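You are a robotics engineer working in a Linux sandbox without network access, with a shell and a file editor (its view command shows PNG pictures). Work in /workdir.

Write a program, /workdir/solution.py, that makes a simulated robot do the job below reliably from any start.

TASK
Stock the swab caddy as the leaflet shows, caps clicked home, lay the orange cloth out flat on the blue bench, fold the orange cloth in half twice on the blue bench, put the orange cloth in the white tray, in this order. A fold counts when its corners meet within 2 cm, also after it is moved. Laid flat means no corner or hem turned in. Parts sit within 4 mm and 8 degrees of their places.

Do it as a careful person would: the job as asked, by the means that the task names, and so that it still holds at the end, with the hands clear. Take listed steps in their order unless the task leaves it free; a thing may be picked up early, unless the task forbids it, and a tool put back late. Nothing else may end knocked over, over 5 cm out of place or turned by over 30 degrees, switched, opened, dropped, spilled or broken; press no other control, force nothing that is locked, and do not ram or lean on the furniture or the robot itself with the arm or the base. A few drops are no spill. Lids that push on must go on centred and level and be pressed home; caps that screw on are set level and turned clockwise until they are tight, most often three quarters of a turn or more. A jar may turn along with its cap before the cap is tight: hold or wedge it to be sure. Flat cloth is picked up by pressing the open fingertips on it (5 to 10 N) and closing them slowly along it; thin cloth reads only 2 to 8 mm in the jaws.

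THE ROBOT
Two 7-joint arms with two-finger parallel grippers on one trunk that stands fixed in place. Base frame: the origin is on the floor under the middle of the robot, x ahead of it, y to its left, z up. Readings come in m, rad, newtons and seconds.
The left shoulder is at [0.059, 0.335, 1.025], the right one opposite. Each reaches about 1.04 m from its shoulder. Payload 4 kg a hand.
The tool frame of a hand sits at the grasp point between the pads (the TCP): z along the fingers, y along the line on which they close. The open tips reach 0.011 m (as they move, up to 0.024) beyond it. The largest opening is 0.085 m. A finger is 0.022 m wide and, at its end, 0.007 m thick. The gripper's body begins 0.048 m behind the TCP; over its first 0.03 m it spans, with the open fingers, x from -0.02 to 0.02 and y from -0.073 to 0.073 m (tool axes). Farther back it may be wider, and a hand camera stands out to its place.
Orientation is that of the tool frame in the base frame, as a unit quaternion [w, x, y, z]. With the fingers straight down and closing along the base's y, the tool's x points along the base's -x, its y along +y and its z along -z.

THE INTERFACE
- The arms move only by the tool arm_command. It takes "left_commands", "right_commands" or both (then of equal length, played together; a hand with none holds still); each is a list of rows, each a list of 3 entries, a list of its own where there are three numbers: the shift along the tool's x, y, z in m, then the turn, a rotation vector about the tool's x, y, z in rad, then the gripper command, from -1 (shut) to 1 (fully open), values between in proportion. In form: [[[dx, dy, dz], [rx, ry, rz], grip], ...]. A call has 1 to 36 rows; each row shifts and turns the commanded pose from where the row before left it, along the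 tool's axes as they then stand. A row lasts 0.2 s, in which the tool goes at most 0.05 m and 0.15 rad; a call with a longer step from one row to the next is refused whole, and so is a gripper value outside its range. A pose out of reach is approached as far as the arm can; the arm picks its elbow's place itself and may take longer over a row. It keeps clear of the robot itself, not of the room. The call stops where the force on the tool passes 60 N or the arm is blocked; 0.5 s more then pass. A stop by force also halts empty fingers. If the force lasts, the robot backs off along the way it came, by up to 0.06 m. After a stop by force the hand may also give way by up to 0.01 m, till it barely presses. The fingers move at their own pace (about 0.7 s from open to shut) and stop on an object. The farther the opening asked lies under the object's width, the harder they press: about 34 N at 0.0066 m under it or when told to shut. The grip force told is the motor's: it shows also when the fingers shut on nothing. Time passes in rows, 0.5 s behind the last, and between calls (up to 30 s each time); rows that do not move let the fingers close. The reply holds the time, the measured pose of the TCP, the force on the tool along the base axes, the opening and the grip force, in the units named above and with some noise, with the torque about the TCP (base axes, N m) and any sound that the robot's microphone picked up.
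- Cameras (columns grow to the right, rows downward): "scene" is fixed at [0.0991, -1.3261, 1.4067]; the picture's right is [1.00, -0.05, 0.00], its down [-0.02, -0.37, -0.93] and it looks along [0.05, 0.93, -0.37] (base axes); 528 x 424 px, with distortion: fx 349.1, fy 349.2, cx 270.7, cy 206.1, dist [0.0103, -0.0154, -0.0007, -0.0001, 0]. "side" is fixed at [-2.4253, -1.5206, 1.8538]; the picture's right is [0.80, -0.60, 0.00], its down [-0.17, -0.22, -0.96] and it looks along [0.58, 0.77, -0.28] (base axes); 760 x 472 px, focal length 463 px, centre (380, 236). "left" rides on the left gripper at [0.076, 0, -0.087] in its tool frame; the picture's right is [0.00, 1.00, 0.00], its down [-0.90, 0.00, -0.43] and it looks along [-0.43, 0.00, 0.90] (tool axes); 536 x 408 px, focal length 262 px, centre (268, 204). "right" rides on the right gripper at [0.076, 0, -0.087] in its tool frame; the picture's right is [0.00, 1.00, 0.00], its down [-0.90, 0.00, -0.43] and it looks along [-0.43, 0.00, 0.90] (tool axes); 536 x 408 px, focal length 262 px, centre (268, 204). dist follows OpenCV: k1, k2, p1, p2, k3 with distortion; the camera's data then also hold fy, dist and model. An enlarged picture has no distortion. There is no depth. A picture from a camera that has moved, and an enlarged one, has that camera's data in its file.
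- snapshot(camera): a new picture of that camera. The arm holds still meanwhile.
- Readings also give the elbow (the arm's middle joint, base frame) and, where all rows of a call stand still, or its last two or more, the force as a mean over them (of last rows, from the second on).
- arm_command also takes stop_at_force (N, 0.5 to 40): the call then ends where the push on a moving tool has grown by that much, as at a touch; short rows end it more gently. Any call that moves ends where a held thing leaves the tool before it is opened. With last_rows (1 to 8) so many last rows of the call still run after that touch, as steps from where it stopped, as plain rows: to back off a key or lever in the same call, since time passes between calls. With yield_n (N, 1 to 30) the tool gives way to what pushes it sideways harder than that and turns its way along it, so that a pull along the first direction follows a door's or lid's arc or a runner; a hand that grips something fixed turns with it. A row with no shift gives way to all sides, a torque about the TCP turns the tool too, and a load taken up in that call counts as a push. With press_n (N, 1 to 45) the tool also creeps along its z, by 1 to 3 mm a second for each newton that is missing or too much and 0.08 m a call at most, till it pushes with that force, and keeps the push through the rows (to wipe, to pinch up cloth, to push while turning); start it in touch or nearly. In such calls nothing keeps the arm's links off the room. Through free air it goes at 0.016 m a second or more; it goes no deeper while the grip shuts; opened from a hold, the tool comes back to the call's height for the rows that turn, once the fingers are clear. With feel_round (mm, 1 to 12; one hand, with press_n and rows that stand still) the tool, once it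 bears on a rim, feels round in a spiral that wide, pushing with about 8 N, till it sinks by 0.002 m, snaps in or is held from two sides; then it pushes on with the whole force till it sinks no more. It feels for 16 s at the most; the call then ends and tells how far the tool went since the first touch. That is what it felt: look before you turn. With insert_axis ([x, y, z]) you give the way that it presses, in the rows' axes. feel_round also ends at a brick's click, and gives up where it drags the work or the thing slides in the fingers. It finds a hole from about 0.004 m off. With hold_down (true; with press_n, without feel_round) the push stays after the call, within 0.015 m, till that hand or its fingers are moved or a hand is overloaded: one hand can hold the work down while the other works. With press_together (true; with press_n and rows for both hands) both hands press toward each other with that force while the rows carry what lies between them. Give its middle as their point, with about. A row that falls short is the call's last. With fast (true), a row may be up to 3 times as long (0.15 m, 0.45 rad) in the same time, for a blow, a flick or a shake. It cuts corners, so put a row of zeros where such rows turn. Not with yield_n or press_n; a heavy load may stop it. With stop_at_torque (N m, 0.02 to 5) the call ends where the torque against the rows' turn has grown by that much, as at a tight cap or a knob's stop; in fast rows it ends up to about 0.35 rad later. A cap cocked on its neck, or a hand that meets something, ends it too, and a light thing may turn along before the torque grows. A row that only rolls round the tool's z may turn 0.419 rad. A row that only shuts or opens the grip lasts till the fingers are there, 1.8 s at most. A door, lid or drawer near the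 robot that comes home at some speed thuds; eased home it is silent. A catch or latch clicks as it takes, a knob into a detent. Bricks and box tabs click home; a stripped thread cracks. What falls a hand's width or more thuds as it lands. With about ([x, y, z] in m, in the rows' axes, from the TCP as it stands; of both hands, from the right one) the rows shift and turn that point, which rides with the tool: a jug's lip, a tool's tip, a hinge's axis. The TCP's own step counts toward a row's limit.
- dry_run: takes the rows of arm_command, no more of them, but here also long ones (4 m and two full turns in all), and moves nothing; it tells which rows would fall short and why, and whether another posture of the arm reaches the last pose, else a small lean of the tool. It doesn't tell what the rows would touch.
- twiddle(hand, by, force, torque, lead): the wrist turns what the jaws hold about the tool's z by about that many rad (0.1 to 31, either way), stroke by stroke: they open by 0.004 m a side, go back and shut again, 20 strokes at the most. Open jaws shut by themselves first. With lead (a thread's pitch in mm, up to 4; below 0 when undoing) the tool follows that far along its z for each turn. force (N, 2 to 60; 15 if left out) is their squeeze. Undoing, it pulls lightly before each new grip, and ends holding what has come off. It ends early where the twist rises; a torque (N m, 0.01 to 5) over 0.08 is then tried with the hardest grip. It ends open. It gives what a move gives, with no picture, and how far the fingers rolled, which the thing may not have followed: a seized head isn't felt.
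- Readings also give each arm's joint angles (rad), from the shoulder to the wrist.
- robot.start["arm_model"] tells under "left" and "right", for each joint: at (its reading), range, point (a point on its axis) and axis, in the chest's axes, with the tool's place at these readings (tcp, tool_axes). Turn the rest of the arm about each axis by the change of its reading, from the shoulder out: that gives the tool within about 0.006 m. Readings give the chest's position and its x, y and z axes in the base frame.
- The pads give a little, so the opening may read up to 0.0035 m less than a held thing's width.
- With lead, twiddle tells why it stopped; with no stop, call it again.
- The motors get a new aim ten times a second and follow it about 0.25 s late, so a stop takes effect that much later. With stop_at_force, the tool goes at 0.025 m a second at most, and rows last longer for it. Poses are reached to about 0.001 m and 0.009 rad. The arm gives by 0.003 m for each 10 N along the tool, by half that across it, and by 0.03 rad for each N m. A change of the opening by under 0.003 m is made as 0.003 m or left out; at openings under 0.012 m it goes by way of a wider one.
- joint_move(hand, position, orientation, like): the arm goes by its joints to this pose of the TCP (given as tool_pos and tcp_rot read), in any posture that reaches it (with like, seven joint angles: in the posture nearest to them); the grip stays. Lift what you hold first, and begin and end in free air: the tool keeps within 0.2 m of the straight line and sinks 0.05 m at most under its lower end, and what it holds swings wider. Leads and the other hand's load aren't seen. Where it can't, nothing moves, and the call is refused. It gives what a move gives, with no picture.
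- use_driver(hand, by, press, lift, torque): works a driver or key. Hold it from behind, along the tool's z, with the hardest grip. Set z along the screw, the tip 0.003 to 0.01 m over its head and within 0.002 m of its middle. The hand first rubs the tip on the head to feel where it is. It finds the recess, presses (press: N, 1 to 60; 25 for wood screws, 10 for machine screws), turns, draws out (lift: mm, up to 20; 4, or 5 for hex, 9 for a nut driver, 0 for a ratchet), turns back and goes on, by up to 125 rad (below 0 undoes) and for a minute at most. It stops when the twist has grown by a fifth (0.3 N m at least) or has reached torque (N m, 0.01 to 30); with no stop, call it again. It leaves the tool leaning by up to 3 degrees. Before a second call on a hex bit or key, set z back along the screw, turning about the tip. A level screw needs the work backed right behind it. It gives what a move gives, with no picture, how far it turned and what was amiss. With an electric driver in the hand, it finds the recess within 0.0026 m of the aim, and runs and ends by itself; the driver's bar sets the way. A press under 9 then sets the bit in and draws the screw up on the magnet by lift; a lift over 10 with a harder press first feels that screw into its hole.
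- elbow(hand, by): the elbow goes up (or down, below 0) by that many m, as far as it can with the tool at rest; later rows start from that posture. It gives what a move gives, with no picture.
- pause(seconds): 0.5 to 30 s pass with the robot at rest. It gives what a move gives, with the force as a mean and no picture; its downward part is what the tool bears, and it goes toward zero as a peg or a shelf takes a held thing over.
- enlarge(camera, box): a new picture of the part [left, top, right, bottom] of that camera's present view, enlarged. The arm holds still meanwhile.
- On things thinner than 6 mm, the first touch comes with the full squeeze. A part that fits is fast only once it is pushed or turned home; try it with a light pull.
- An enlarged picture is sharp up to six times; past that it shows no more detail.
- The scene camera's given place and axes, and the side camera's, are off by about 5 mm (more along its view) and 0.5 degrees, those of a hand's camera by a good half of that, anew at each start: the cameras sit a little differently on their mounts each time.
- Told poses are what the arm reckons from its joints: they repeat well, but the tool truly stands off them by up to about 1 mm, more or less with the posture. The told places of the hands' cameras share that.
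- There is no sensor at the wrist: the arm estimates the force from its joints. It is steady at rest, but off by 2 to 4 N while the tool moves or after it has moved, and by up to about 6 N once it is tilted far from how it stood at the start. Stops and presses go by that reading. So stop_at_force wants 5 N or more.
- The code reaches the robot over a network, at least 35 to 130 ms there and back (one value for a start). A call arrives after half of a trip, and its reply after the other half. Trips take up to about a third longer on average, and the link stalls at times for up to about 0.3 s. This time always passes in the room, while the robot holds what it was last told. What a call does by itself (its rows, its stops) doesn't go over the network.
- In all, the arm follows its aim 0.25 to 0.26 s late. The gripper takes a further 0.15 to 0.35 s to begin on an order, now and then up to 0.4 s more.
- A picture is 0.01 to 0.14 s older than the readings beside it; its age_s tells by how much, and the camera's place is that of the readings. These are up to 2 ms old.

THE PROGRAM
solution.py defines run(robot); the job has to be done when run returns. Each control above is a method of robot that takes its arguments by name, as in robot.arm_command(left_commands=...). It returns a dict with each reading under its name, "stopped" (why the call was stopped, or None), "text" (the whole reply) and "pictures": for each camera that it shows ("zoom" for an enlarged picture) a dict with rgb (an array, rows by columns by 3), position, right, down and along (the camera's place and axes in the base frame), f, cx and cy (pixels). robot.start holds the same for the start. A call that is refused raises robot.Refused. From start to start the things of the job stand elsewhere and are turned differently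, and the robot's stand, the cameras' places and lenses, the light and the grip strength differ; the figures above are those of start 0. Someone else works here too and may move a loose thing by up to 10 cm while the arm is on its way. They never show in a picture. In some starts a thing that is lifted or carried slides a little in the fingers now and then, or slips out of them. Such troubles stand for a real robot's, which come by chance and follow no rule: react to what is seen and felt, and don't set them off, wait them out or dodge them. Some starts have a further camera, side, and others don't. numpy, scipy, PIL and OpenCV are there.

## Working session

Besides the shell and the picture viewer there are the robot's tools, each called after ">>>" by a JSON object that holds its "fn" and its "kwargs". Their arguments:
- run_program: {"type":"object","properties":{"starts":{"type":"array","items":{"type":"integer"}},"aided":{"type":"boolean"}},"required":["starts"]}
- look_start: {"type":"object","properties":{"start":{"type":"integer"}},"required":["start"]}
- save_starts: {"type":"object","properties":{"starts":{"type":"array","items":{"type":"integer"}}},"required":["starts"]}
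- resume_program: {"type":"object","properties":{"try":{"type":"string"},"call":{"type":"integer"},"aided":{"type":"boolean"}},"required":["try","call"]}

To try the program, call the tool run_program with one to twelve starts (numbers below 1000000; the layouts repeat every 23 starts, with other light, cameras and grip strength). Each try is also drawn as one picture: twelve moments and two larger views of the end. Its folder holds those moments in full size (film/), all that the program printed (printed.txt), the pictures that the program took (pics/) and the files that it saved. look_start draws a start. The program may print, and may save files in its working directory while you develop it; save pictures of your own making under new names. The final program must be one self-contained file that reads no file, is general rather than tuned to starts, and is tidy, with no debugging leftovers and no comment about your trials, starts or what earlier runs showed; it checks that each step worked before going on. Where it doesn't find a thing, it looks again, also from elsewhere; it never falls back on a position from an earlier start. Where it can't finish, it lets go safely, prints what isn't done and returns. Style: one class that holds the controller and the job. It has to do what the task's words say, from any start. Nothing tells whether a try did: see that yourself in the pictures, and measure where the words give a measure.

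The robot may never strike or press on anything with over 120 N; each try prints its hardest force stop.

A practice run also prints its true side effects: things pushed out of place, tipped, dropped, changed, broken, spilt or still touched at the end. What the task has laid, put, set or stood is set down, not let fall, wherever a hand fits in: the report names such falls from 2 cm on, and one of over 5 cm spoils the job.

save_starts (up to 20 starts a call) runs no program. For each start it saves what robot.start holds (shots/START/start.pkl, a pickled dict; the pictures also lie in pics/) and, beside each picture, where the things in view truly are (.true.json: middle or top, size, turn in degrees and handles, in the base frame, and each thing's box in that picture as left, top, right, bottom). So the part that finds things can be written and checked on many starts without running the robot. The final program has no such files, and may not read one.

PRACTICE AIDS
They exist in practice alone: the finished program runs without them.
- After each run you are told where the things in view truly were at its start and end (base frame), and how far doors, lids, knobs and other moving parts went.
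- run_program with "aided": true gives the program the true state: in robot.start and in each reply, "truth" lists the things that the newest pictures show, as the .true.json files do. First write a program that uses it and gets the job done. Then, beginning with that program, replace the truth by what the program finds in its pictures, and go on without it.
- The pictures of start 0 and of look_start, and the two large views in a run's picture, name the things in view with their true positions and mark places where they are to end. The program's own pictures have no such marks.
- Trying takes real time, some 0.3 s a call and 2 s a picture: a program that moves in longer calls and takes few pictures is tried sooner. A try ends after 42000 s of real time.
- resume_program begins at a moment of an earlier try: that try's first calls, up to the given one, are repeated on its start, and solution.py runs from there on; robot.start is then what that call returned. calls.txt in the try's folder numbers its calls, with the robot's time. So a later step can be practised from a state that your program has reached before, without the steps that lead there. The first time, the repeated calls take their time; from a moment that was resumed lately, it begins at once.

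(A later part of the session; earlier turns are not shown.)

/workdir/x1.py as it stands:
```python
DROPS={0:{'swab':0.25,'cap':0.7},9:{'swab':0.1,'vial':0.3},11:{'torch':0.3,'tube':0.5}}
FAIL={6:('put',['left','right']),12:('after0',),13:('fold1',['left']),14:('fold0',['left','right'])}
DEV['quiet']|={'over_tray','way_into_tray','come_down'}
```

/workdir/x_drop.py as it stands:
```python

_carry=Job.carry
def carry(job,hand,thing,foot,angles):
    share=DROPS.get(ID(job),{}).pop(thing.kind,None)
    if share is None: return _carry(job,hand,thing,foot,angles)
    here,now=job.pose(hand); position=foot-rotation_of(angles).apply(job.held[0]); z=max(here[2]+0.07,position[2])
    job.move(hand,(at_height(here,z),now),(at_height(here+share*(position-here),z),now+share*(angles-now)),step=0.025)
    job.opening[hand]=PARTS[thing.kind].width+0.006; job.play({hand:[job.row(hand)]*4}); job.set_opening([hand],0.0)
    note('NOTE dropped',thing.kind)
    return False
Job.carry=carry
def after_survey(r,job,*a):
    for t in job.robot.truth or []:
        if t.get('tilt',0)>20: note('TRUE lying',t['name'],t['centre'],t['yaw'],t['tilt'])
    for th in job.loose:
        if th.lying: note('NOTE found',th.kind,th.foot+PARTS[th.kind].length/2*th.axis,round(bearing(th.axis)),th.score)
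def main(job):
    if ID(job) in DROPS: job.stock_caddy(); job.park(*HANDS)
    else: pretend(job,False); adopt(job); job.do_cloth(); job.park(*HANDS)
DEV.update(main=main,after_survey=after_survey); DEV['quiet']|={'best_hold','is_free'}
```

```bash
cd /workdir && ls && cat build.sh && wc -l src/*.py && cat src/x1.py src/x_drop.py src/x_cl.py
```

```text
__pycache__
base.py
build.sh
cad.py
cs.sh
ed.py
fs.py
fs2.py
fs3.py
kin.py
lg.sh
mont.py
old
pics
pl.py
r.sh
runs
s.sh
sh.py
shots
simik.py
simik2.py
simik3.py
simik4.py
solution.py
src
start0
summ.py
t.py
t1.py
t10.py
t11.py
t12.py
t13.py
t14.py
t15.py
t16.py
t2.py
t3.py
t4.py
t5.py
t6.py
t7.py
t8.py
t9.py
tl.py
v
x1.py
x1_fold2.py
x2.py
x_cad.py
x_cl.py
x_drop.py
x_fail.py
#!/bin/bash
# build.sh           -> clean solution.py
# build.sh dev [x.py] -> with the logging harness (and an experiment file)
cd /workdir; cat src/[0-9]*.py > src/lib.py
if [ "$1" = dev ]; then cat src/lib.py src/dev.py $2 > solution.py; else cp src/lib.py solution.py; fi
python3 -m py_compile solution.py && wc -l solution.py
   189 src/1_geometry.py
   316 src/2_caddy.py
   163 src/3_cloth.py
   150 src/4_robot.py
   459 src/5_stock.py
   453 src/6_cloth.py
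    25 src/9_end.py
    57 src/dev.py
  1755 src/lib.py
  3567 totalcat: src/x1.py: No such file or directory
cat: src/x_drop.py: No such file or directory
cat: src/x_cl.py: No such file or directory
```

```bash
cd /workdir && cat src/1_geometry.py src/2_caddy.py
```

```text
"""Stocks the swab caddy, lays the orange cloth flat, folds it twice and puts it in the tray."""
from types import SimpleNamespace

import cv2
import numpy as np
from scipy import ndimage
from scipy.optimize import least_squares
from scipy.spatial.transform import Rotation

STEPS = ("stock the swab caddy", "lay the cloth flat", "fold it once", "fold it again", "put it in the tray")
HANDS = ("left", "right")
SIDE = {"left": 1.0, "right": -1.0}
UP = np.array([0.0, 0.0, 1.0])
FINGERS_DOWN = Rotation.from_euler("x", np.pi)
ELBOW_UP = [-0.1, 0.5, -0.6, 1.4, 0.3, 1.1, -0.5]
WRIST_FLIPPED = [-0.8, 0.5, -1.3, 1.7, -2.6, -1.2, 1.0]
ELBOW_SWING = 30
WRIST_BEHIND_TCP = 0.3095
WRIST_REACH = 0.722
WRIST_NEAREST = 0.253
CAMERA_IN_TOOL = np.array([0.076, 0.0, -0.087])
CAMERA_PITCH = 25.5
FULL_OPENING = 0.085
TOUCH_FORCE = 6.0


class Unfinished(Exception):
    """A step that could not be completed."""


class Setback(Exception):
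    """A move with the cloth that went wrong, after which the cloth is put down and looked at anew."""


# ---------------------------------------------------------------- geometry

def heading(degrees):
    angle = np.radians(degrees)
    return np.stack([np.cos(angle), np.sin(angle)], -1)


def bearing(vector):
    return float(np.degrees(np.arctan2(vector[1], vector[0])))


def length(vector):
    return np.linalg.norm(vector, axis=-1)


def unit(vector):
    return vector / (length(vector)[..., None] + 1e-12)


def at_height(xy, z):
    xy = np.asarray(xy, float)[..., :2]
    return np.concatenate([xy, np.broadcast_to(z, xy.shape[:-1])[..., None]], -1)


def grid(xs, ys):
    return np.stack(np.meshgrid(xs, ys, indexing="ij"), -1).reshape(-1, 2)


def ramp(value, low, high):
    return np.clip((value - low) / (high - low), 0.0, 1.0)


def attitude(spin, lean=0.0, toward=None):
    """A hand's attitude: its spin about the vertical and the lean of its fingers along x and y, in degrees."""
    return np.r_[spin, lean * heading(spin if toward is None else toward)]


def spin_along(direction, hand="left", flipped=False):
    """The spin that turns the camera's side of the hand this way, within what the wrist can turn."""
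    least = -40 if flipped else -205
    return SIDE[hand] * ((SIDE[hand] * bearing(direction) - least) % 360 + least)


def turned(vector, degrees):
    c, s = heading(degrees)
    return np.asarray(vector)[..., :2] @ [[c, s], [-s, c]]


def angle_between(first, second):
    return (bearing(second) - bearing(first) + 180) % 360 - 180


def rotation_of(angles):
    lean = Rotation.from_rotvec([angles[2], -angles[1], 0.0], degrees=True)
    return lean * Rotation.from_euler("z", angles[0], degrees=True) * FINGERS_DOWN


def attitude_of(rotation):
    fingers = rotation.apply(UP)
    lean = np.degrees(np.arctan2(length(fingers[:2]), -fingers[2])) * heading(bearing(fingers))
    upright = Rotation.from_rotvec([lean[1], -lean[0], 0.0], degrees=True).inv() * rotation
    return np.r_[bearing(upright.apply([1.0, 0.0, 0.0])), lean]


def shoulder(hand):
    return np.array([0.059, 0.335 * SIDE[hand], 1.025])


def overreach(hand, position, angles):
    """By how much this pose lies beyond the arm's reach; below zero if it is within."""
    return length(position - WRIST_BEHIND_TCP * rotation_of(angles).apply(UP) - shoulder(hand)) - WRIST_REACH


def within_reach(hand, position, angles):
    """This pose, with the fingers leaned outward as far as the arm needs to reach it."""
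    outward = np.r_[0.0, unit((position - shoulder(hand))[:2])]
    trials = [angles + extra * outward for extra in range(0, 60, 2)]
    return position, next((trial for trial in trials if overreach(hand, position, trial) < -0.005), trials[-1])


def fingertip_depth(opening):
    """How far the fingertips stand beyond the TCP at this opening."""
    return np.sqrt(0.0575 ** 2 - (opening / 2 - 0.0057) ** 2) - 0.033


def fingertips_at(spot, angles):
    """The pose in which the lowest edge of the shut fingertips lies on this spot."""
    rotation = rotation_of(angles)
    edge = -0.011 * np.clip(10 * rotation.apply([1.0, 0.0, 0.0])[2], -1, 1)
    return spot - rotation.apply([edge, 0.0, fingertip_depth(0.0)]), angles


def hand_points(opening):
    """Points on the fingers, the gripper's body and its camera, in the tool frame."""
    half, tip = opening / 2, fingertip_depth(opening)
    profile = np.array([(0.011, half + 0.0075, tip), (0.011, half + 0.0075, tip - 0.018),
                        (0.011, half + 0.014, tip - 0.022), (0.0135, half + 0.016, tip - 0.037),
                        (0.0135, half + 0.031, tip - 0.048), (0.02, 0.069, -0.068), (0.02, 0.069, -0.09)])
    points = []
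    for x, y, z in np.linspace(profile[:-1], profile[1:], 4).reshape(-1, 3):
        ys = np.linspace(half if z > tip - 0.045 else 0.0, y, 3)
        points.append(at_height(grid([-x, 0.0, x], np.r_[ys, -ys]), z))
    for z in np.arange(-0.07, -0.32, -0.025):
        points.append(at_height((0.04 if z > -0.14 else 0.05) * heading(np.arange(0, 360, 30)), z))
    for z in (-0.11, -0.077):
        points.append(at_height(grid([0.056, 0.076, 0.096], np.linspace(-0.045, 0.045, 5)), z))
    return np.concatenate(points)


def clearance(points, obstacles):
    """The least distance of these points from upright cylinders, given as rows of x, y, radius and top."""
    beside = length(points[:, None, :2] - obstacles[:, :2]) - obstacles[:, 2]
    return np.maximum(beside, points[:, 2:] - obstacles[:, 3]).min()


def viewpoint(target, angles, distance, row):
    """The TCP position from which a hand's camera sees the target at this distance and picture row."""
    pitch = np.radians(CAMERA_PITCH) + np.arctan((row - 204) / 262)
    return target - rotation_of(angles).apply(CAMERA_IN_TOOL + distance * np.array([-np.sin(pitch), 0, np.cos(pitch)]))


# ---------------------------------------------------------------- pictures

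def view_of(picture, mount):
    """A picture with its camera's place, corrected by the shift and turn of the camera on its mount."""
    axes = np.array([picture["right"], picture["down"], picture["along"]], float).T
    return SimpleNamespace(
        picture=picture, rgb=picture["rgb"], f=picture["f"], centre=np.array([picture["cx"], picture["cy"]]),
        position=np.array(picture["position"]) + axes @ mount[:3],
        axes=axes @ Rotation.from_rotvec(mount[3:]).as_matrix())


def project(view, points):
    local = (np.asarray(points) - view.position) @ view.axes
    return view.centre + view.f * local[..., :2] / np.maximum(local[..., 2:], 1e-3)


def on_plane(view, pixels, z):
    rays = at_height((np.asarray(pixels, float) - view.centre) / view.f, 1.0) @ view.axes.T
    return view.position + rays * ((z - view.position[2]) / rays[..., 2])[..., None]


def sample(view, image, points):
    """The image's values where these points show; nan outside it."""
    if image.ndim == 3:
        return np.stack([sample(view, image[..., c], points) for c in range(image.shape[2])], -1)
    pixels = project(view, points) - 0.5
    return ndimage.map_coordinates(image, [pixels[..., 1], pixels[..., 0]], np.float32, order=1, cval=np.nan)


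def above_fingers(view, gap=0.0):
    """A mask of the picture that leaves out the hand's own fingers, but for this gap between them."""
    rows, columns = (np.indices(view.rgb.shape[:2]) - view.centre[::-1, None, None]) / view.f
    return (rows < 0.12) | (np.abs(columns) < gap)


# ---------------------------------------------------------------- the caddy and its parts

# The caddy in its own frame: x to its back, y to its left, origin in the middle of its top.
CADDY_HALF = (0.038, 0.098)
CADDY_HEIGHT = 0.034
HOLE_DEPTH = 0.028
HOLES = {
    "spray": (0.0, 0.068, 0.0192),
    "left tube": (0.014, 0.016, 0.0096),
    "right tube": (0.014, -0.030, 0.0096),
    "torch": (0.014, -0.076, 0.011),
    "vial": (-0.021, -0.007, 0.011),
    "brush": (-0.022, -0.053, 0.0073),
}
BOARD_MIDDLE = (-0.1, 0.0)
BOARD_HALF = (0.15, 0.125)
BOARD_THICKNESS = 0.008
SPARE_ROWS = (-0.2, 0.19, 0.22)

# Each part along its axis, from its foot up. grasp and width: where it is held and how wide it is there;
# seat and mouth: the heights over the hole's floor at which its foot ends and enters; host: the part it caps;
# holder: the height of the fixture it stands in; rims: (height, radius) of the circles that show from above;
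# clarity: the least that its rims stand out;
# bands: (from, to, radius, colour, whether its upper end shows that colour); flanks: bands that show once it lies.
PARTS = {
    "spray": SimpleNamespace(
        length=0.102, grasp=0.062, width=0.036, seat=0.0, mouth=HOLE_DEPTH, host=None, holder=0.0,
        rims=3 * [(0.074, 0.018)] + [(0.079, 0.011), (0.1, 0.007)], clarity=0.09,
        bands=[(0.0, 0.082, 0.018, "white", True)], flanks=[(0.087, 0.101, 0.007, "white", True)]),
    "cap": SimpleNamespace(
        length=0.029, grasp=0.020, width=0.027, seat=0.078, mouth=0.102, host="spray", holder=0.0,
        rims=[(0.0285, 0.0134)], clarity=0.3,
        bands=[(0.0, 0.029, 0.0134, "blue", True)], flanks=[]),
    "brush": SimpleNamespace(
        length=0.101, grasp=0.062, width=0.013, seat=0.0, mouth=HOLE_DEPTH, host=None, holder=0.0,
        rims=[], clarity=0.0,
        bands=[(0.0, 0.070, 0.0065, "green", False), (0.082, 0.101, 0.006, "white", True)], flanks=[]),
    "swab": SimpleNamespace(
        length=0.076, grasp=0.068, width=0.018, seat=0.019, mouth=0.075, host="tube", holder=0.05,
        rims=[(0.076, 0.0089)], clarity=0.3,
        bands=[(0.056, 0.076, 0.009, "red", True)], flanks=[(0.003, 0.05, 0.0012, "pale", False)]),
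    "vial": SimpleNamespace(
        length=0.056, grasp=0.050, width=0.023, seat=0.0, mouth=HOLE_DEPTH, host=None, holder=0.0,
        rims=[(0.0555, 0.0114)], clarity=0.23,
        bands=[(0.0, 0.044, 0.010, "purple", False), (0.045, 0.056, 0.0114, "white", True)], flanks=[]),
    "torch": SimpleNamespace(
        length=0.085, grasp=0.074, width=0.027, seat=0.0, mouth=HOLE_DEPTH, host=None, holder=0.0,
        rims=[(0.084, 0.0134), (0.085, 0.0112)], clarity=0.3,
        bands=[(0.0, 0.084, 0.011, "black", False), (0.085, 0.085, 0.011, "white", True)],
        flanks=[(0.068, 0.084, 0.0168, "black", False)]),
    "tube": SimpleNamespace(
        length=0.075, grasp=0.063, width=0.017, seat=0.0, mouth=HOLE_DEPTH, host=None, holder=0.02,
        rims=[(0.075, 0.0085), (0.075, 0.0066)], clarity=0.21,
        bands=[(0.052, 0.068, 0.0087, "white", False)], flanks=[(0.001, 0.048, 0.008, "pale", False)]),
}
NUDGES = 0.001 * np.array([(0, 0), (0, 0), (1.5, 0), (-1.5, 0), (0, 1.5), (0, -1.5), (3, 0), (-3, 0)])
LEAFLET = [("tube", "left tube"), ("tube", "right tube"), ("swab", "left tube"), ("swab", "right tube"),
           ("spray", "spray"), ("cap", "spray"), ("torch", "torch"), ("vial", "vial"), ("brush", "brush")]


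def from_caddy(caddy, points):
    """Points of the caddy's top in the base frame; caddy is its x, y, z and yaw in degrees."""
    c, s = heading(caddy[3])
    return at_height(np.asarray(points, float)[..., :2] @ [[c, s], [-s, c]] + caddy[:2], caddy[2])


def to_caddy(caddy, points):
    c, s = heading(caddy[3])
    return (points[..., :2] - caddy[:2]) @ [[c, -s], [s, c]]


def on_ground(caddy, points):
    """These points set down on the caddy, on its board or on the bench."""
    local = to_caddy(caddy, points)
    off_caddy, off_board = (np.abs(local) > CADDY_HALF).any(-1), (np.abs(local - BOARD_MIDDLE) > BOARD_HALF).any(-1)
    return at_height(points, caddy[2] - CADDY_HEIGHT * off_caddy - BOARD_THICKNESS * off_board)


def yellow_mask(rgb):
    r, g, b = np.moveaxis(rgb.astype(np.float32) + 1, -1, 0)
    return (np.minimum(r, g) - b > 0.25 * np.maximum(r, g)) & (g > 0.76 * r) & (r > 0.8 * g) & (g > 90)


def caddy_edges():
    """Points on the edges of the caddy's top, and the way out of the yellow at each."""
    points, normals = [], []
    for axis in (0, 1):
        along = np.eye(2)[1 - axis]
        for normal in (np.eye(2)[axis], -np.eye(2)[axis]):
            for t in np.arange(0.012 - CADDY_HALF[1 - axis], CADDY_HALF[1 - axis] - 0.01, 0.004):
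                points.append(normal * CADDY_HALF[axis] + along * t)
                normals.append(normal)
            for t in (-0.004, 0.0, 0.004):
                points.append(HOLES["brush"][:2] + normal * HOLES["brush"][2] + along * t)
                normals.append(-normal)
    ring = heading(np.arange(0, 360, 15))
    for name, (x, y, radius) in HOLES.items():
        if name != "brush":
            points.extend([x, y] + radius * ring)
            normals.extend(-ring)
    return np.array(points), np.array(normals)


def rough_caddy(view, heights):
    """The caddy's pose from the yellow patch that has its shape at one of these heights, or None."""
    mask = yellow_mask(view.rgb)
    labels, count = ndimage.label(cv2.morphologyEx(np.uint8(mask), cv2.MORPH_CLOSE, np.ones((5, 5))))
    points, normals = caddy_edges()
    shifts = at_height(grid(*[np.arange(-0.014, 0.0141, 0.002)] * 2)[:, None], 0.0)
    best_score, best = 0.3, None
    for label in np.flatnonzero(np.bincount(labels.ravel())[1:] > 500) + 1:
        rows, columns = np.nonzero(labels == label)
        bright = mask * view.rgb[..., :2].sum(-1, dtype=np.float32)
        top = cv2.GaussianBlur(ramp(bright / np.percentile(bright[rows, columns] + 1, 70), 0.7, 0.95), (0, 0), 1.0)
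        for z in heights:
            middle, (a, b), angle = cv2.minAreaRect(np.float32(on_plane(view, np.c_[columns, rows] + 0.5, z)[:, :2]))
            if abs(max(a, b) - 2 * CADDY_HALF[1]) > 0.02 or abs(min(a, b) - 2 * CADDY_HALF[0]) > 0.04:
                continue
            for yaw in angle + 90 * (a > b) + grid([0, 180], np.arange(-4, 5, 2)).sum(1):
                pose = np.r_[middle, z, (yaw + 180) % 360 - 180]
                inner, outer = (sample(view, top, from_caddy(pose, points + k * normals) + shifts)
                                for k in (-0.0025, 0.0025))
                scores = np.nan_to_num(inner - outer).mean(1)
                if scores.max() > best_score:
                    best_score, best = scores.max(), pose + np.r_[shifts[scores.argmax(), 0], 0]
    return best


def seen_caddy_edges(view, caddy, span):
    """Where the caddy's edges show in the picture: their indices and pixels."""
    points, normals = caddy_edges()
    steps = np.linspace(-span, span, 25)
    lines = from_caddy(caddy, points[:, None] + steps[:, None] * normals[:, None])
    colours = sample(view, view.rgb, lines)
    inner = sample(view, np.float32(yellow_mask(view.rgb)), lines[:, 0]) > 0.9
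    change = length(colours - colours[:, :3].mean(1, keepdims=True))
    slope = ndimage.gaussian_filter1d(np.nan_to_num(change), 1.5, axis=1, order=1, mode="nearest")
    slope *= np.exp(-0.5 * (steps / span) ** 2)
    weight = np.maximum(slope - 0.7 * slope.max(1, keepdims=True), 0) + 1e-9
    offset = weight @ steps / weight.sum(1)
    good = inner & np.isfinite(change).all(1) & (np.nan_to_num(change).max(1) > 25) & (np.abs(offset) < 0.8 * span)
    return np.flatnonzero(good), project(view, from_caddy(caddy, points + offset[:, None] * normals))[good]


def fit_caddy(pictures, caddy, mount, fit_mount=False, fit_height=False):
    """The caddy's pose and the camera's mount that fit the pictures best, and the share of edges that agree."""
    points, normals = caddy_edges()
    state = np.r_[caddy, mount]
    free = np.r_[True, True, fit_height, True, [fit_mount] * 6]
    scale = np.r_[0.003, 0.003, 0.003, 1.0, [0.003] * 3, [0.005] * 3]
    tolerance = 0.0005 * np.sqrt(len(points))

    def residuals(values):
        state[free] = values * scale[free]
        misses = [0.4 * state[4:] / scale[4:]]
        for picture, (index, pixels) in zip(pictures, found):
            local = to_caddy(state, on_plane(view_of(picture, state[4:]), pixels, state[2]))
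            misses.append(((local - points[index]) * normals[index]).sum(1) / tolerance)
        return np.concatenate(misses)

    for span in (0.007, 0.005, 0.003, 0.002):
        found = [seen_caddy_edges(view_of(picture, state[4:]), state[:4], span) for picture in pictures]
        fit = least_squares(residuals, state[free] / scale[free], loss="soft_l1", f_scale=0.0005 / tolerance)
        misses = residuals(fit.x)[6:] * tolerance
    return state[:4], state[4:], np.sum(np.abs(misses) < 0.001) / (len(points) * len(pictures))


def board_grey(view, caddy):
    """The colour of the grey board in front of the caddy."""
    spots = from_caddy(caddy, grid(np.arange(-0.23, -0.06, 0.005), np.arange(-0.1, 0.1, 0.005)))
    return np.nanmedian(sample(view, view.rgb, spots - CADDY_HEIGHT * UP), 0)


def colour_maps(view, grey):
    """How well each pixel fits each colour name, given the colour that the board has in the picture."""
    r, g, b = np.moveaxis(cv2.GaussianBlur(np.float32(view.rgb), (0, 0), 0.7) / np.float32(grey) + 0.02, -1, 0)
    top, warm = np.maximum(np.maximum(r, g), b), np.minimum(r, g)
    lit = ramp(top, 0.2, 0.35)
    least = np.minimum(r, b)
    around = cv2.medianBlur(np.uint8(np.clip(120 * least, 90, 255)), 101) / 120
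    return {
        "white": ramp(warm + 1.5 * np.clip(warm - b, -0.05, 0.2), 1.15, 1.4) * ramp(b / r, 0.62, 0.72),
        "pale": ramp(least / around, 1.05, 1.15),
        "black": ramp(top, 0.7, 0.5),
        "red": ramp((r - g) / r, 0.2, 0.4) * ramp((g - b) / r, 0.2, 0.1) * ramp((r - b) / r, 0.1, 0.3) * lit,
        "blue": ramp((b - r) / b, 0.48, 0.62) * ramp((b - g) / b, 0.15, 0.28) * lit,
        "purple": ramp((np.minimum(r, b) - g) / top, 0.05, 0.15) * ramp(b / r, 0.9, 1.1) * lit,
        "green": ramp((g - np.maximum(r, b)) / g, 0.1, 0.25) * lit,
    }


def colour_scores(views, kind, feet, axes, lying):
    """How well the pictures show this part's colours inside its outline and not outside, for each trial pose."""
    def mean(colour, points):
        return np.nan_to_num(sample(view, view.maps[colour], np.array(points))).mean(0)

    total, weights = 0.0, 0.0
    for view in views:
        sight = unit(view.position - feet - PARTS[kind].grasp * axes)
        across = unit(np.cross(axes, sight + 1e-4))
        facing, upward = np.cross(across, axes), np.cross(sight, across)
        cosine = (axes * sight).sum(-1)
        for low, high, radius, colour, shows in PARTS[kind].bands + lying * PARTS[kind].flanks:
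            side_area = 2 * radius * (high - low) * length(np.cross(axes, sight))
            end_area = np.pi * radius ** 2 * np.maximum(cosine, 0) * shows
            side = mean(colour, [feet + t * axes + radius * (c * across + s * facing)
                                 for t in low + (high - low) * np.array([0.1, 0.5, 0.9])
                                 for c, s in heading([45, 90, 135])])
            end = mean(colour, [feet + high * axes + 0.8 * radius * (c * across + s * facing)
                                for c, s in heading(np.arange(0, 360, 45))]) if shows else 0.0
            outside = mean(colour, [feet + t * axes + radius * (c * across - s * np.sign(cosine)[:, None] * facing)
                                    + 0.003 * (c * across + s * upward)
                                    for t, first in ((high, 0), (low, 180))
                                    for c, s in heading(first + np.arange(0, 181, 45))])
            area = side_area + end_area + 1e-9
            total = total + np.sqrt(area) * ((side * side_area + end * end_area) / area - outside)
            weights = weights + np.sqrt(area)
    return total / weights


def find_part(views, kind, spots, lying, bearings=(0, 360)):
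    """The pose on one of these spots, upright or lying within these bearings, that fits the pictures best."""
    part = PARTS[kind]
    bands = part.bands[:1] if lying else part.bands
    middle = lying * (bands[0][0] + bands[0][1]) / 2
    spots = spots + lying * part.width / 2 * UP
    presence = sum(np.nan_to_num(sample(view, view.maps[colour], spots + (not lying) * (low + high) / 2 * UP))
                   for view in views for low, high, _, colour, _ in bands)
    spots = spots[np.argsort(-presence, kind="stable")[:300 if lying else 1500]]
    for spacing in (15, 2):
        axes = at_height(heading(np.arange(*bearings, spacing)), 0.0) if lying else UP[None]
        feet, axes = (spots[:, None] - middle * axes).reshape(-1, 3), np.tile(axes, (len(spots), 1))
        scores = colour_scores(views, kind, feet, axes, lying)
        spots = spots[np.argsort(-scores.reshape(len(spots), -1).max(1))[:16]]
    ticks = np.arange(-2, 3)
    dx, dy, turn = (t.ravel() for t in np.meshgrid(ticks, ticks, ticks if lying else [0]))
    for step in (0.002, 0.001):
        keep = np.argsort(-scores)[:8]
        centres = (feet[keep] + middle * axes[keep])[:, None] + step * np.c_[dx, dy, 0 * dx]
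        axes = unit(axes[keep][:, None] + (30 * step * turn)[:, None] * np.cross(UP, axes[keep])[:, None])
        feet, axes = (centres - middle * axes).reshape(-1, 3), axes.reshape(-1, 3)
        scores = colour_scores(views, kind, feet, axes, lying)
    best = scores > scores.max() - 0.01
    best &= (length(feet - feet[scores.argmax()]) < 0.01) & (axes @ axes[scores.argmax()] > 0.95)
    return SimpleNamespace(kind=kind, foot=feet[best].mean(0), axis=unit(axes[best].mean(0)), lying=lying,
                           score=scores.max())


def body_points(kind, foot, axis, start=0.0, margin=0.0):
    """Points on the cylinder that encloses a part, from a height on its axis to its top."""
    across = unit(np.cross(axis, [0.6, 0.8, 0.001]))
    ring = (PARTS[kind].width / 2 + margin) * heading(np.arange(0, 360, 30)) @ [across, np.cross(axis, across)]
    return np.concatenate([foot + t * axis + ring for t in np.linspace(start - margin, PARTS[kind].length + margin, 6)])


def blank_out(view, kind, foot, axis):
    """Clears a part that has been identified from the picture's colour maps."""
    start = PARTS[kind].bands[0][0] * axis[2]
    outline = cv2.convexHull(np.int32(project(view, body_points(kind, foot, axis, start, 0.003))))
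    for image in view.maps.values():
        cv2.fillConvexPoly(image, outline, 0)


def circle_contrast(view, circles, feet, axes, angles):
    """How clearly these circles of a nearly upright part stand out in the picture, for each trial pose."""
    image = np.log(cv2.GaussianBlur(np.float32(view.rgb), (0, 0), 0.8) + 20)
    ring = at_height(heading(angles), 0.0)
    ring = ring - (axes @ ring.T)[..., None] * UP
    score = 0.0
    for height, radius in circles:
        centres = (feet + height * axes)[:, None]
        inner, outer = (sample(view, image, centres + (radius + k) * ring) for k in (-0.0004, 0.0004))
        contrast = length(np.nan_to_num(inner - outer))
        score = score + (contrast / (contrast + 0.06)).mean(1) / len(circles)
    return score


def find_rim(view, kind, foot, span):
    """An upright part's foot near this one, from the circles at its top; None if they do not show."""
    usual = None
    for reach, step in ((span, 0.0007), (0.0007, 0.00015)):
        feet = foot + at_height(grid(*[np.arange(-reach, reach + 1e-6, step)] * 2), 0.0)
        scores = circle_contrast(view, PARTS[kind].rims, feet, UP[None], np.arange(0, 360, 10))
        foot, usual = feet[scores.argmax()], usual or np.median(scores)
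    return foot if scores.max() - usual > PARTS[kind].clarity else None


def find_held(view, kind, foot, forward):
    """The foot and axis of a part that hangs in the fingers; a swab, taken from a wide holder, may lean forward."""
    part = PARTS[kind]
    seen = find_rim(view, kind, foot, 0.007)
    if seen is None or kind != "swab":
        return foot if seen is None else seen, UP
    top = seen + part.length * UP
    tips = np.radians(np.arange(-8, 8.1, 0.25))
    axes = np.outer(np.sin(tips), forward) + np.outer(np.cos(tips), UP)
    height, _, radius, *_ = part.bands[0]
    scores = circle_contrast(view, [(height, radius)], top - part.length * axes, axes,
                             bearing(forward) + np.arange(-50, 51, 5))
    axis = axes[np.argmax(scores - 0.7 * np.abs(tips))]
    return top - part.length * axis, axis


def shades(view, middle, first, second):
    """The picture's log brightness on a small square of the plane that two directions span."""
    ticks = np.arange(-0.006, 0.0061, 0.001)
    colours = sample(view, view.rgb, middle + grid(ticks, ticks) @ [first, second])
    return np.log(np.nan_to_num(colours).sum(-1) + 20).reshape(len(ticks), -1)


def grain_of(view, top, near):
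    """The axis of a lying cylinder, along which the shade on its top stays the same; the sense nearest to this one."""
    slopes = np.reshape(np.gradient(shades(view, top, *np.eye(3)[:2])), (2, -1))
    axis = at_height(np.linalg.eigh(slopes @ slopes.T)[1][:, 0], 0.0)
    return axis if axis @ near > 0 else -axis
```

```bash
cd /workdir && cat src/4_robot.py src/9_end.py; cat src/dev.py x1.py x_drop.py x_cl.py x_fail.py
```

```text
class Job:
    """The controller of both arms and the job that they do."""

    def __init__(self, robot):
        self.robot = robot
        self.state = robot.start
        self.opening = {hand: FULL_OPENING for hand in HANDS}
        self.mount = {hand: np.zeros(6) for hand in HANDS}
        self.steps_done = 0
        self.clicked = False
        self.caddy = None
        self.grey = None
        self.bench = None
        self.loose = []
        self.holders = []
        self.spare = []
        self.stocked = []
        self.held = None
        self.tray = None
        self.front = None
        self.lead = 0.0
        self.spreads = []
        self.flipped = dict.fromkeys(HANDS, False)

    # ------------------------------------------------------------ moving

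    def pose(self, hand):
        w, x, y, z = self.state[hand + "_tcp_rot"]
        spin, *lean = attitude_of(Rotation.from_quat([x, y, z, w]))
        spin = spin_along(heading(spin), hand, self.flipped[hand])
        return np.array(self.state[hand + "_tool_pos"]), np.r_[spin, lean]

    def row(self, hand, shift=(0, 0, 0), turn=(0, 0, 0)):
        grip = float(np.clip(2 * self.opening[hand] / FULL_OPENING - 1, -1, 1))
        return [[float(value) for value in shift], [float(value) for value in turn], grip]

    def play(self, rows, **options):
        """Plays the rows of one or both hands; False if the call was stopped."""
        for first in range(0, len(next(iter(rows.values()))), 36):
            commands = {hand + "_commands": rows[hand][first:first + 36] for hand in rows}
            self.state = self.robot.arm_command(**commands, **options)
            self.clicked = self.clicked or "snap" in str(self.state.get("heard"))
            if self.state["stopped"]:
                return False
        return True

    def move_both(self, *stages, step=0.04, **options):
        """Moves through stages, each of which gives some hands a position and an attitude."""
        poses = {hand: self.pose(hand) for stage in stages for hand in stage}
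        rows = {hand: [] for hand in poses}
        for stage in stages:
            goals = {**poses, **stage}
            count = max(max(length(np.subtract(goals[hand][0], poses[hand][0])) / step,
                            length(goals[hand][1] - poses[hand][1]) / min(7.5, 250 * step), 1) for hand in poses)
            count = int(np.ceil(count))
            for hand in poses:
                shift = np.subtract(goals[hand][0], poses[hand][0]) / count
                turns = [rotation_of(angles) for angles in np.linspace(poses[hand][1], goals[hand][1], count + 1)]
                rows[hand] += [self.row(hand, before.inv().apply(shift), (before.inv() * after).as_rotvec())
                               for before, after in zip(turns, turns[1:])]
            poses = goals
        return self.play(rows, **options)

    def reach(self, *stages, **options):
        """Moves through stages one by one; a setback if a hand does not get there or the cloth that it holds slips."""
        holding = [hand for hand in HANDS if self.has_cloth(hand)]
        for stage in stages:
            for hand, (_, angles) in stage.items():
                if max(length(angles[1:]), length(self.pose(hand)[1][1:])) > 28:
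                    self.splay(hand)
            for _ in range(2):
                self.move_both(stage, **options)
                if not all(self.has_cloth(hand) for hand in holding):
                    raise Setback("the cloth slipped")
                if all(length(self.pose(hand)[0] - position) < 0.008 for hand, (position, _) in stage.items()):
                    break
            else:
                raise Setback("a hand did not get to its place")

    def splay(self, hand):
        """Swings the elbow outward, so that the wrist does not pass through straight as the fingers lean forward."""
        position, angles = self.pose(hand)
        line = unit(position - WRIST_BEHIND_TCP * rotation_of(angles).apply(UP) - shoulder(hand))
        arm, top = (way - (way @ line) * line for way in (self.state[hand + "_elbow"] - shoulder(hand), UP))
        drop = arm[2] - heading(ELBOW_SWING)[0] * length(arm) * length(top)
        if drop > 0.012 and SIDE[hand] * np.cross(arm, top) @ line > 0:
            self.state = self.robot.elbow(hand=hand, by=-float(drop))

    def move(self, hand, *poses, **options):
        return self.move_both(*[{hand: pose} for pose in poses], **options)

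    def shift(self, hand, offset, **options):
        position, angles = self.pose(hand)
        return self.move(hand, (position + offset, angles), **options)

    def feel(self, hand, position, angles, force=TOUCH_FORCE):
        """Moves slowly toward a pose; False if the hand met something on the way."""
        return self.move(hand, (position, angles), step=0.005, stop_at_force=force)

    def travel(self, hand, position, angles, over):
        """Goes to a pose by way of a height that clears whatever stands on the bench."""
        here, now = self.pose(hand)
        way = [within_reach(hand, at_height(point, over), turn)
               for point, turn in ((here, now), (position, angles)) if point[2] < over - 0.005]
        return self.move(hand, *way, (position, angles))

    def set_opening(self, hands, opening):
        self.opening.update({hand: opening for hand in hands})
        self.play({hand: [self.row(hand)] for hand in hands})

    def get_ready(self, hand, flipped=False):
        """Brings the hand before its shoulder, its camera ahead or, with the wrist flipped, outward."""
        position, angles = [0.48, 0.3 * SIDE[hand], 1.02], attitude(60 * SIDE[hand] * flipped, 10, 0)
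        x, y, z, w = rotation_of(angles).as_quat().tolist()
        for _ in range(2):
            try:
                self.state = self.robot.joint_move(hand=hand, position=position, orientation=[w, x, y, z],
                                                   like=WRIST_FLIPPED if flipped else ELBOW_UP)
                self.flipped[hand] = flipped
                return
            except self.robot.Refused:
                self.move(hand, (position + 0.05 * UP, angles))

    def park(self, *hands, flipped=True):
        """Takes the hands up and back before their shoulders."""
        poses = {hand: self.pose(hand) for hand in hands}
        low = {hand: within_reach(hand, at_height(position, self.bench + 0.22), angles)
               for hand, (position, angles) in poses.items() if position[2] < self.bench + 0.2}
        if low:
            self.move_both(low)
        for hand in hands:
            self.get_ready(hand, flipped)

    # ------------------------------------------------------------ looking

    def look(self, hand, target=None, radius=None):
        """A picture from the hand at rest, enlarged around the target if there is one."""
        self.state = self.robot.pause(seconds=0.5)
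        if target is None:
            return view_of(self.robot.snapshot(camera=hand)["pictures"][hand], self.mount[hand])
        position, angles = self.pose(hand)
        local = rotation_of(angles).inv().apply(target - position) - CAMERA_IN_TOOL
        c, s = heading(CAMERA_PITCH)
        depth = local @ [-s, 0, c]
        half = np.clip(262 * radius / depth, 34, 204) * np.array([536 / 408, 1])
        middle = np.clip([268, 204] + 262 * np.array([local[1], local @ [-c, 0, -s]]) / depth, half, [536, 408] - half)
        box = [int(round(value)) for value in np.r_[middle - half, middle + half]]
        return view_of(self.robot.enlarge(camera=hand, box=box)["pictures"]["zoom"], self.mount[hand])


    # ------------------------------------------------------------ the job

    def give_up(self):
        """Sets down whatever the hands still hold."""
        self.put_down()
        for hand in HANDS:
            if self.opening[hand] == 0 and self.state[hand + "_opening"] > 0.005:
                position, angles = self.pose(hand)
                self.feel(hand, at_height(position, self.bench), angles)
                self.release(hand)

    def run(self):
        try:
            self.stock_caddy()
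            self.do_cloth()
        except (Unfinished, self.robot.Refused) as reason:
            print(f"Not done: {', '.join(STEPS[self.steps_done:])} ({reason})")
            self.give_up()
        if self.bench is not None:
            self.park(*HANDS)


def run(robot):
    Job(robot).run()


# ======================= development harness =======================
import pickle as _pk, sys as _sys, time as _time, functools as _ft, traceback as _tb
np.set_printoptions(precision=4, suppress=True, linewidth=200)
_LOG = open('log.txt', 'w', buffering=1)
_STACK = []
def _fmt(v):
    if isinstance(v, SimpleNamespace):
        if hasattr(v, 'rgb'): return '<view>'
        return '{' + ' '.join(f'{k}={_fmt(x)}' for k, x in vars(v).items()) + '}'
    if isinstance(v, np.ndarray): return np.array2string(v, precision=4).replace('\n', '') if v.size < 13 else f'<{v.shape}>'
    if isinstance(v, (tuple, list)): return '(' + ', '.join(map(_fmt, v)) + ')' if len(v) < 13 else f'<{len(v)} items>'
    if isinstance(v, dict): return '<pic>' if 'rgb' in v else '{' + ' '.join(f'{k}:{_fmt(x)}' for k, x in v.items()) + '}'
    if isinstance(v, (float, np.floating)): return f'{v:.4g}'
    if callable(v): return '<f>'
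    return str(v)
def note(*a): print('  ' * len(_STACK) + ' '.join(map(_fmt, a)), file=_LOG)
class _Proxy:
    def __init__(s, robot): s._r = robot; s.start = robot.start; s.Refused = robot.Refused; s.n = DEV.get('first', 0); s.truth = robot.start.get('truth'); s.job = None
    def __getattr__(s, name):
        def call(**k):
            r = getattr(s._r, name)(**k); s.n += 1
            if r.get('truth'): s.truth = r['truth']
            if name in ('snapshot', 'enlarge'):
                p = r['pictures']['zoom' if name == 'enlarge' else k['camera']]; tag = '%04d_%s' % (s.n, _STACK[-1] if _STACK else 'top')
                _pk.dump(dict(pic=p, truth=r.get('truth'), cam=k['camera'], job={a: b for a, b in vars(s.job).items() if a != 'robot' and a != 'state'}, state={a: b for a, b in s.job.state.items() if a != 'pictures'}), open(tag + '.pkl', 'wb'))
                note('#%d' % s.n, 'pic', tag); DEV.get('on_pic', lambda *a: 0)(s, r)
            elif name != 'pause' and 'time' in r:
                hs = [h for h in HANDS if h + '_commands' in k or k.get('hand') == h]
                note('#%d' % s.n, 't%.1f' % r['time'], *['%s %s F%s op %.4f' % (h[0], r[h + '_tool_pos'], r[h + '_force'], r[h + '_opening']) for h in hs],
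                     *['%s=%s' % (a, _fmt(b)) for a, b in k.items() if a in ('stop_at_force', 'press_n', 'feel_round')], ('STOP ' + r['stopped'][:70]) if r['stopped'] else '', ('HEARD ' + str(r['heard'])) if r.get('heard') else '', *['SHORT ' + l[:6] + l[l.find('(row'):][:110] for l in r['text'].split('\n') if 'out of reach' in l or 'fell short' in l], *(['Q' + str(np.round(r[h + '_joint angles'], 1)) for h in hs] if DEV.get('joints') else []))
            return r
        return call
def _trace(f, name):
    @_ft.wraps(f)
    def g(*a, **k):
        note('>', name, *[x for x in a if not isinstance(x, Job)]); _STACK.append(name)
        try: r = f(*a, **k)
        finally: _STACK.pop()
        note('<', name, r); DEV.get('after_' + name, lambda *a: 0)(r, *a); return r
    return g
def _trace1(f, name):
    def g(*a, **k):
        r = f(*a, **k); note('=', name, [x for x in a if isinstance(x, (str, bool))], r); return r
    return g
DEV = {}
def _install():
    quiet = {'pose', 'row', 'play', 'move', 'move_both', 'shift', 'feel', 'travel', 'set_opening', 'look', 'seat', 'obstacles', 'hold_position', 'room', 'holds', 'note_grip', 'tell_colours', 'cloth_mask', 'cloth_outline', 'has_cloth', 'park','lane','fingertips','abreast','plan_pair', 'pinch_angles', 'run', '__init__'} | DEV.get('quiet', set())
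    for n, f in list(vars(Job).items()):
        if callable(f) and n not in quiet: setattr(Job, n, _trace(f, n))
    for n in ['fit_caddy', 'find_part', 'find_rim', 'find_held'] + DEV.get('loud', []): globals()[n] = _trace1(globals()[n], n)
def run(robot):
    _install(); p = _Proxy(robot); job = Job(p); p.job = job
    try: DEV.get('main', Job.run)(job)
    except Exception:
        note(_tb.format_exc())
DROPS={0:{'swab':0.25,'cap':0.7},9:{'swab':0.1,'vial':0.3},11:{'torch':0.3,'tube':0.5}}
FAIL={6:('put',['left','right']),12:('after0',),13:('fold1',['left']),14:('fold0',['left','right'])}
DEV['quiet']|={'over_tray','way_into_tray','come_down'}

_carry=Job.carry
def carry(job,hand,thing,foot,angles):
    share=DROPS.get(ID(job),{}).pop(thing.kind,None)
    if share is None: return _carry(job,hand,thing,foot,angles)
    here,now=job.pose(hand); position=foot-rotation_of(angles).apply(job.held[0]); z=max(here[2]+0.07,position[2])
    job.move(hand,(at_height(here,z),now),(at_height(here+share*(position-here),z),now+share*(angles-now)),step=0.025)
    job.opening[hand]=PARTS[thing.kind].width+0.006; job.play({hand:[job.row(hand)]*4}); job.set_opening([hand],0.0)
    note('NOTE dropped',thing.kind)
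    return False
Job.carry=carry
def after_survey(r,job,*a):
    for t in job.robot.truth or []:
        if t.get('tilt',0)>20: note('TRUE lying',t['name'],t['centre'],t['yaw'],t['tilt'])
    for th in job.loose:
        if th.lying: note('NOTE found',th.kind,th.foot+PARTS[th.kind].length/2*th.axis,round(bearing(th.axis)),th.score)
def main(job):
    if ID(job) in DROPS: job.stock_caddy(); job.park(*HANDS)
    else: pretend(job,False); adopt(job); job.do_cloth(); job.park(*HANDS)
DEV.update(main=main,after_survey=after_survey); DEV['quiet']|={'best_hold','is_free'}
def C(job, tag='', snap=None):
    if snap: job.robot.snapshot(camera=snap)
    for t in job.robot.truth or []:
        if t['name']=='orange cloth':
            note('TRUE',tag,str(np.round(np.array(t['own_corners'])*1000-[0,0,740]).astype(int).tolist()).replace(' ',''),'open',t['lies_open'],'top',round(t['top_z']*1000-740), {k:v for k,v in t.items() if k not in ('name','centre','corners','top_z','own_corners','lies_open','box')} or '')
            return np.array(t['own_corners'])
def adopt(job):
    for h in HANDS: job.opening[h]=job.state[h+'_opening'] if job.state[h+'_grip_force']<5 else 0.0
    job.bench=0.74
def shot(job,hand,target,radius,tag):
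    _STACK.append(tag); v=job.look(hand,np.array(target),radius); _STACK.pop(); return C(job,tag)
def pairs(c,P):
    note('PAIRS',*['%.0f/%.0f'%(1000*length((c[i]-c[j])[:2]),1000*length(c[i]-c[j])) for i,j in P])
def sides(job,c,tag,ks):
    job.park(*HANDS)
    for k in ks:
        h='right' if c[k][1]<0 else 'left'; a=attitude(-40*SIDE[h],50); tg=at_height(c[k],0.75)
        job.move(h,within_reach(h,viewpoint(tg,a,0.3,130),a)); shot(job,h,tg,0.06,tag); job.park(h)
def pretend(job,stocked=True):
    job.bench=0.74; job.caddy=np.array([.81,.29,.782,0.]); job.stocked=list(LEAFLET) if stocked else []; job.holders=[(np.array([-0.21,-0.086]),0.076),(np.array([-0.21,-0.032]),0.076)]
def after_see(o,job):
    c=C(job,'seen')
    if c is not None and o is not None and has_shape(o,2): pairs(c,ALL)
    if o is not None:
        b=fit_corners(o); note('NOTE area %.3f'%(area_of(o)/0.09),'sides',np.round(1000*length(b-np.roll(b,-1,0))),'gaps',np.round([1000*length(o-q).min() for q in b]),'front %.3f lane %.3f'%(job.front,job.lane()))
DEV.update(after_see_cloth=after_see)
DEV.update(after_see_beside=lambda o,job,h: C(job,'beside'), quiet={'splay','overview','beyond_tray','do_cloth','jaw','reach','draw','lift','note_tray','release'})
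ALL=[(0,1),(2,3),(0,3),(1,2),(0,2),(1,3)]
def sc(job,tag,box=[350,165,450,265]):
    _STACK.append(tag); job.robot.enlarge(camera='scene',box=box); _STACK.pop(); return C(job,tag)

_Sb=Setback.__init__
def _sb(self,*a): note('NOTE Setback',*a); _Sb(self,*a)
Setback.__init__=_sb
IDS={(0.5101, 0.1865, 1.0454, 0.4216, -0.1838, 1.0893): 0, (0.5081, 0.192, 1.0263, 0.4986, -0.2157, 1.0568): 1, (0.4884, 0.2381, 1.0351, 0.4951, -0.2249, 1.0229): 2, (0.3061, 0.5735, 1.1005, 0.499, -0.215, 1.0318): 3, (0.5261, 0.2808, 1.0385, 0.4893, -0.2364, 1.042): 4, (0.4816, 0.2514, 1.0156, 0.5088, -0.1908, 1.0381): 5, (0.4861, 0.243, 1.0594, 0.4345, -0.1501, 1.0552): 6, (0.3941, 0.6636, 1.0091, 0.5035, -0.2037, 1.0389): 7, (0.3974, 0.6621, 1.0046, 0.4277, -0.1688, 1.1019): 8, (0.4955, 0.2249, 1.0406, 0.4908, -0.2336, 1.0464): 9, (0.5017, 0.2082, 1.026, 0.4361, -0.1441, 1.0892): 10, (0.3979, 0.6606, 1.0113, 0.4348, -0.1499, 1.0968): 11, (0.5142, 0.1761, 1.0363, 0.5181, -0.1644, 1.0109): 12, (0.5093, 0.1905, 1.0414, 0.4242, -0.1774, 1.0872): 13, (0.307, 0.5763, 1.0956, 0.4311, -0.159, 1.0645): 14, (0.3087, 0.574, 1.0751, 0.4944, -0.2261, 1.0462): 15, (0.4263, 0.171, 1.0967, 0.4306, -0.1607, 1.0721): 16, (0.4841, 0.2458, 1.0231, 0.4274, -0.1703, 1.0811): 17, (0.3978, 0.6614, 1.0033, 0.5035, -0.2052, 1.0534): 18, (0.3974, 0.662, 1.0116, 0.4274, -0.1701, 1.1001): 19, (0.3101, 0.5728, 1.0569, 0.5165, -0.1694, 1.0205): 20, (0.4953, 0.2233, 1.0289, 0.4266, -0.1717, 1.0628): 21, (0.3064, 0.5764, 1.0611, 0.5076, -0.1949, 1.0124): 22}
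_ID=[]
def ID(job):
    return IDS[min(IDS,key=lambda k:length(np.subtract(k,job.robot.start['left_tool_pos']+job.robot.start['right_tool_pos'])))]
PH=[None]
_fold,_put,_draw,_shape=Job.fold,Job.put_away,Job.draw,has_shape
def fold(job,o,n):
    PH[0]='fold%d'%n; r=_fold(job,o,n); PH[0]='after%d'%n; PH.append(job); return r
def put(job,o): PH[0]='put'; return _put(job,o)
def draw(job,chord,*points,**k):
    f=FAIL.get(ID(job))
    if f and f[0]==PH[0]:
        del FAIL[ID(job)]; _draw(job,chord,*points[:2],**k); job.set_opening(f[1],0.03); job.play({h:[job.row(h)]*3 for h in f[1]}); job.set_opening(f[1],0.0); raise Setback('made to slip')
    return _draw(job,chord,*points,**k)
_lf=Job.shake_out
def has_shape(o,n,slack=0.0):
    if len(PH)>1 and FAIL.get(ID(PH[1]),[0])[0]==PH[0]: return False
    return _shape(o,n,slack)
def shake(job,o):
    if str(PH[0]).startswith('after'): FAIL.pop(ID(job),None)
    return _lf(job,o)
Job.fold,Job.put_away,Job.draw,Job.shake_out=fold,put,draw,shake
```

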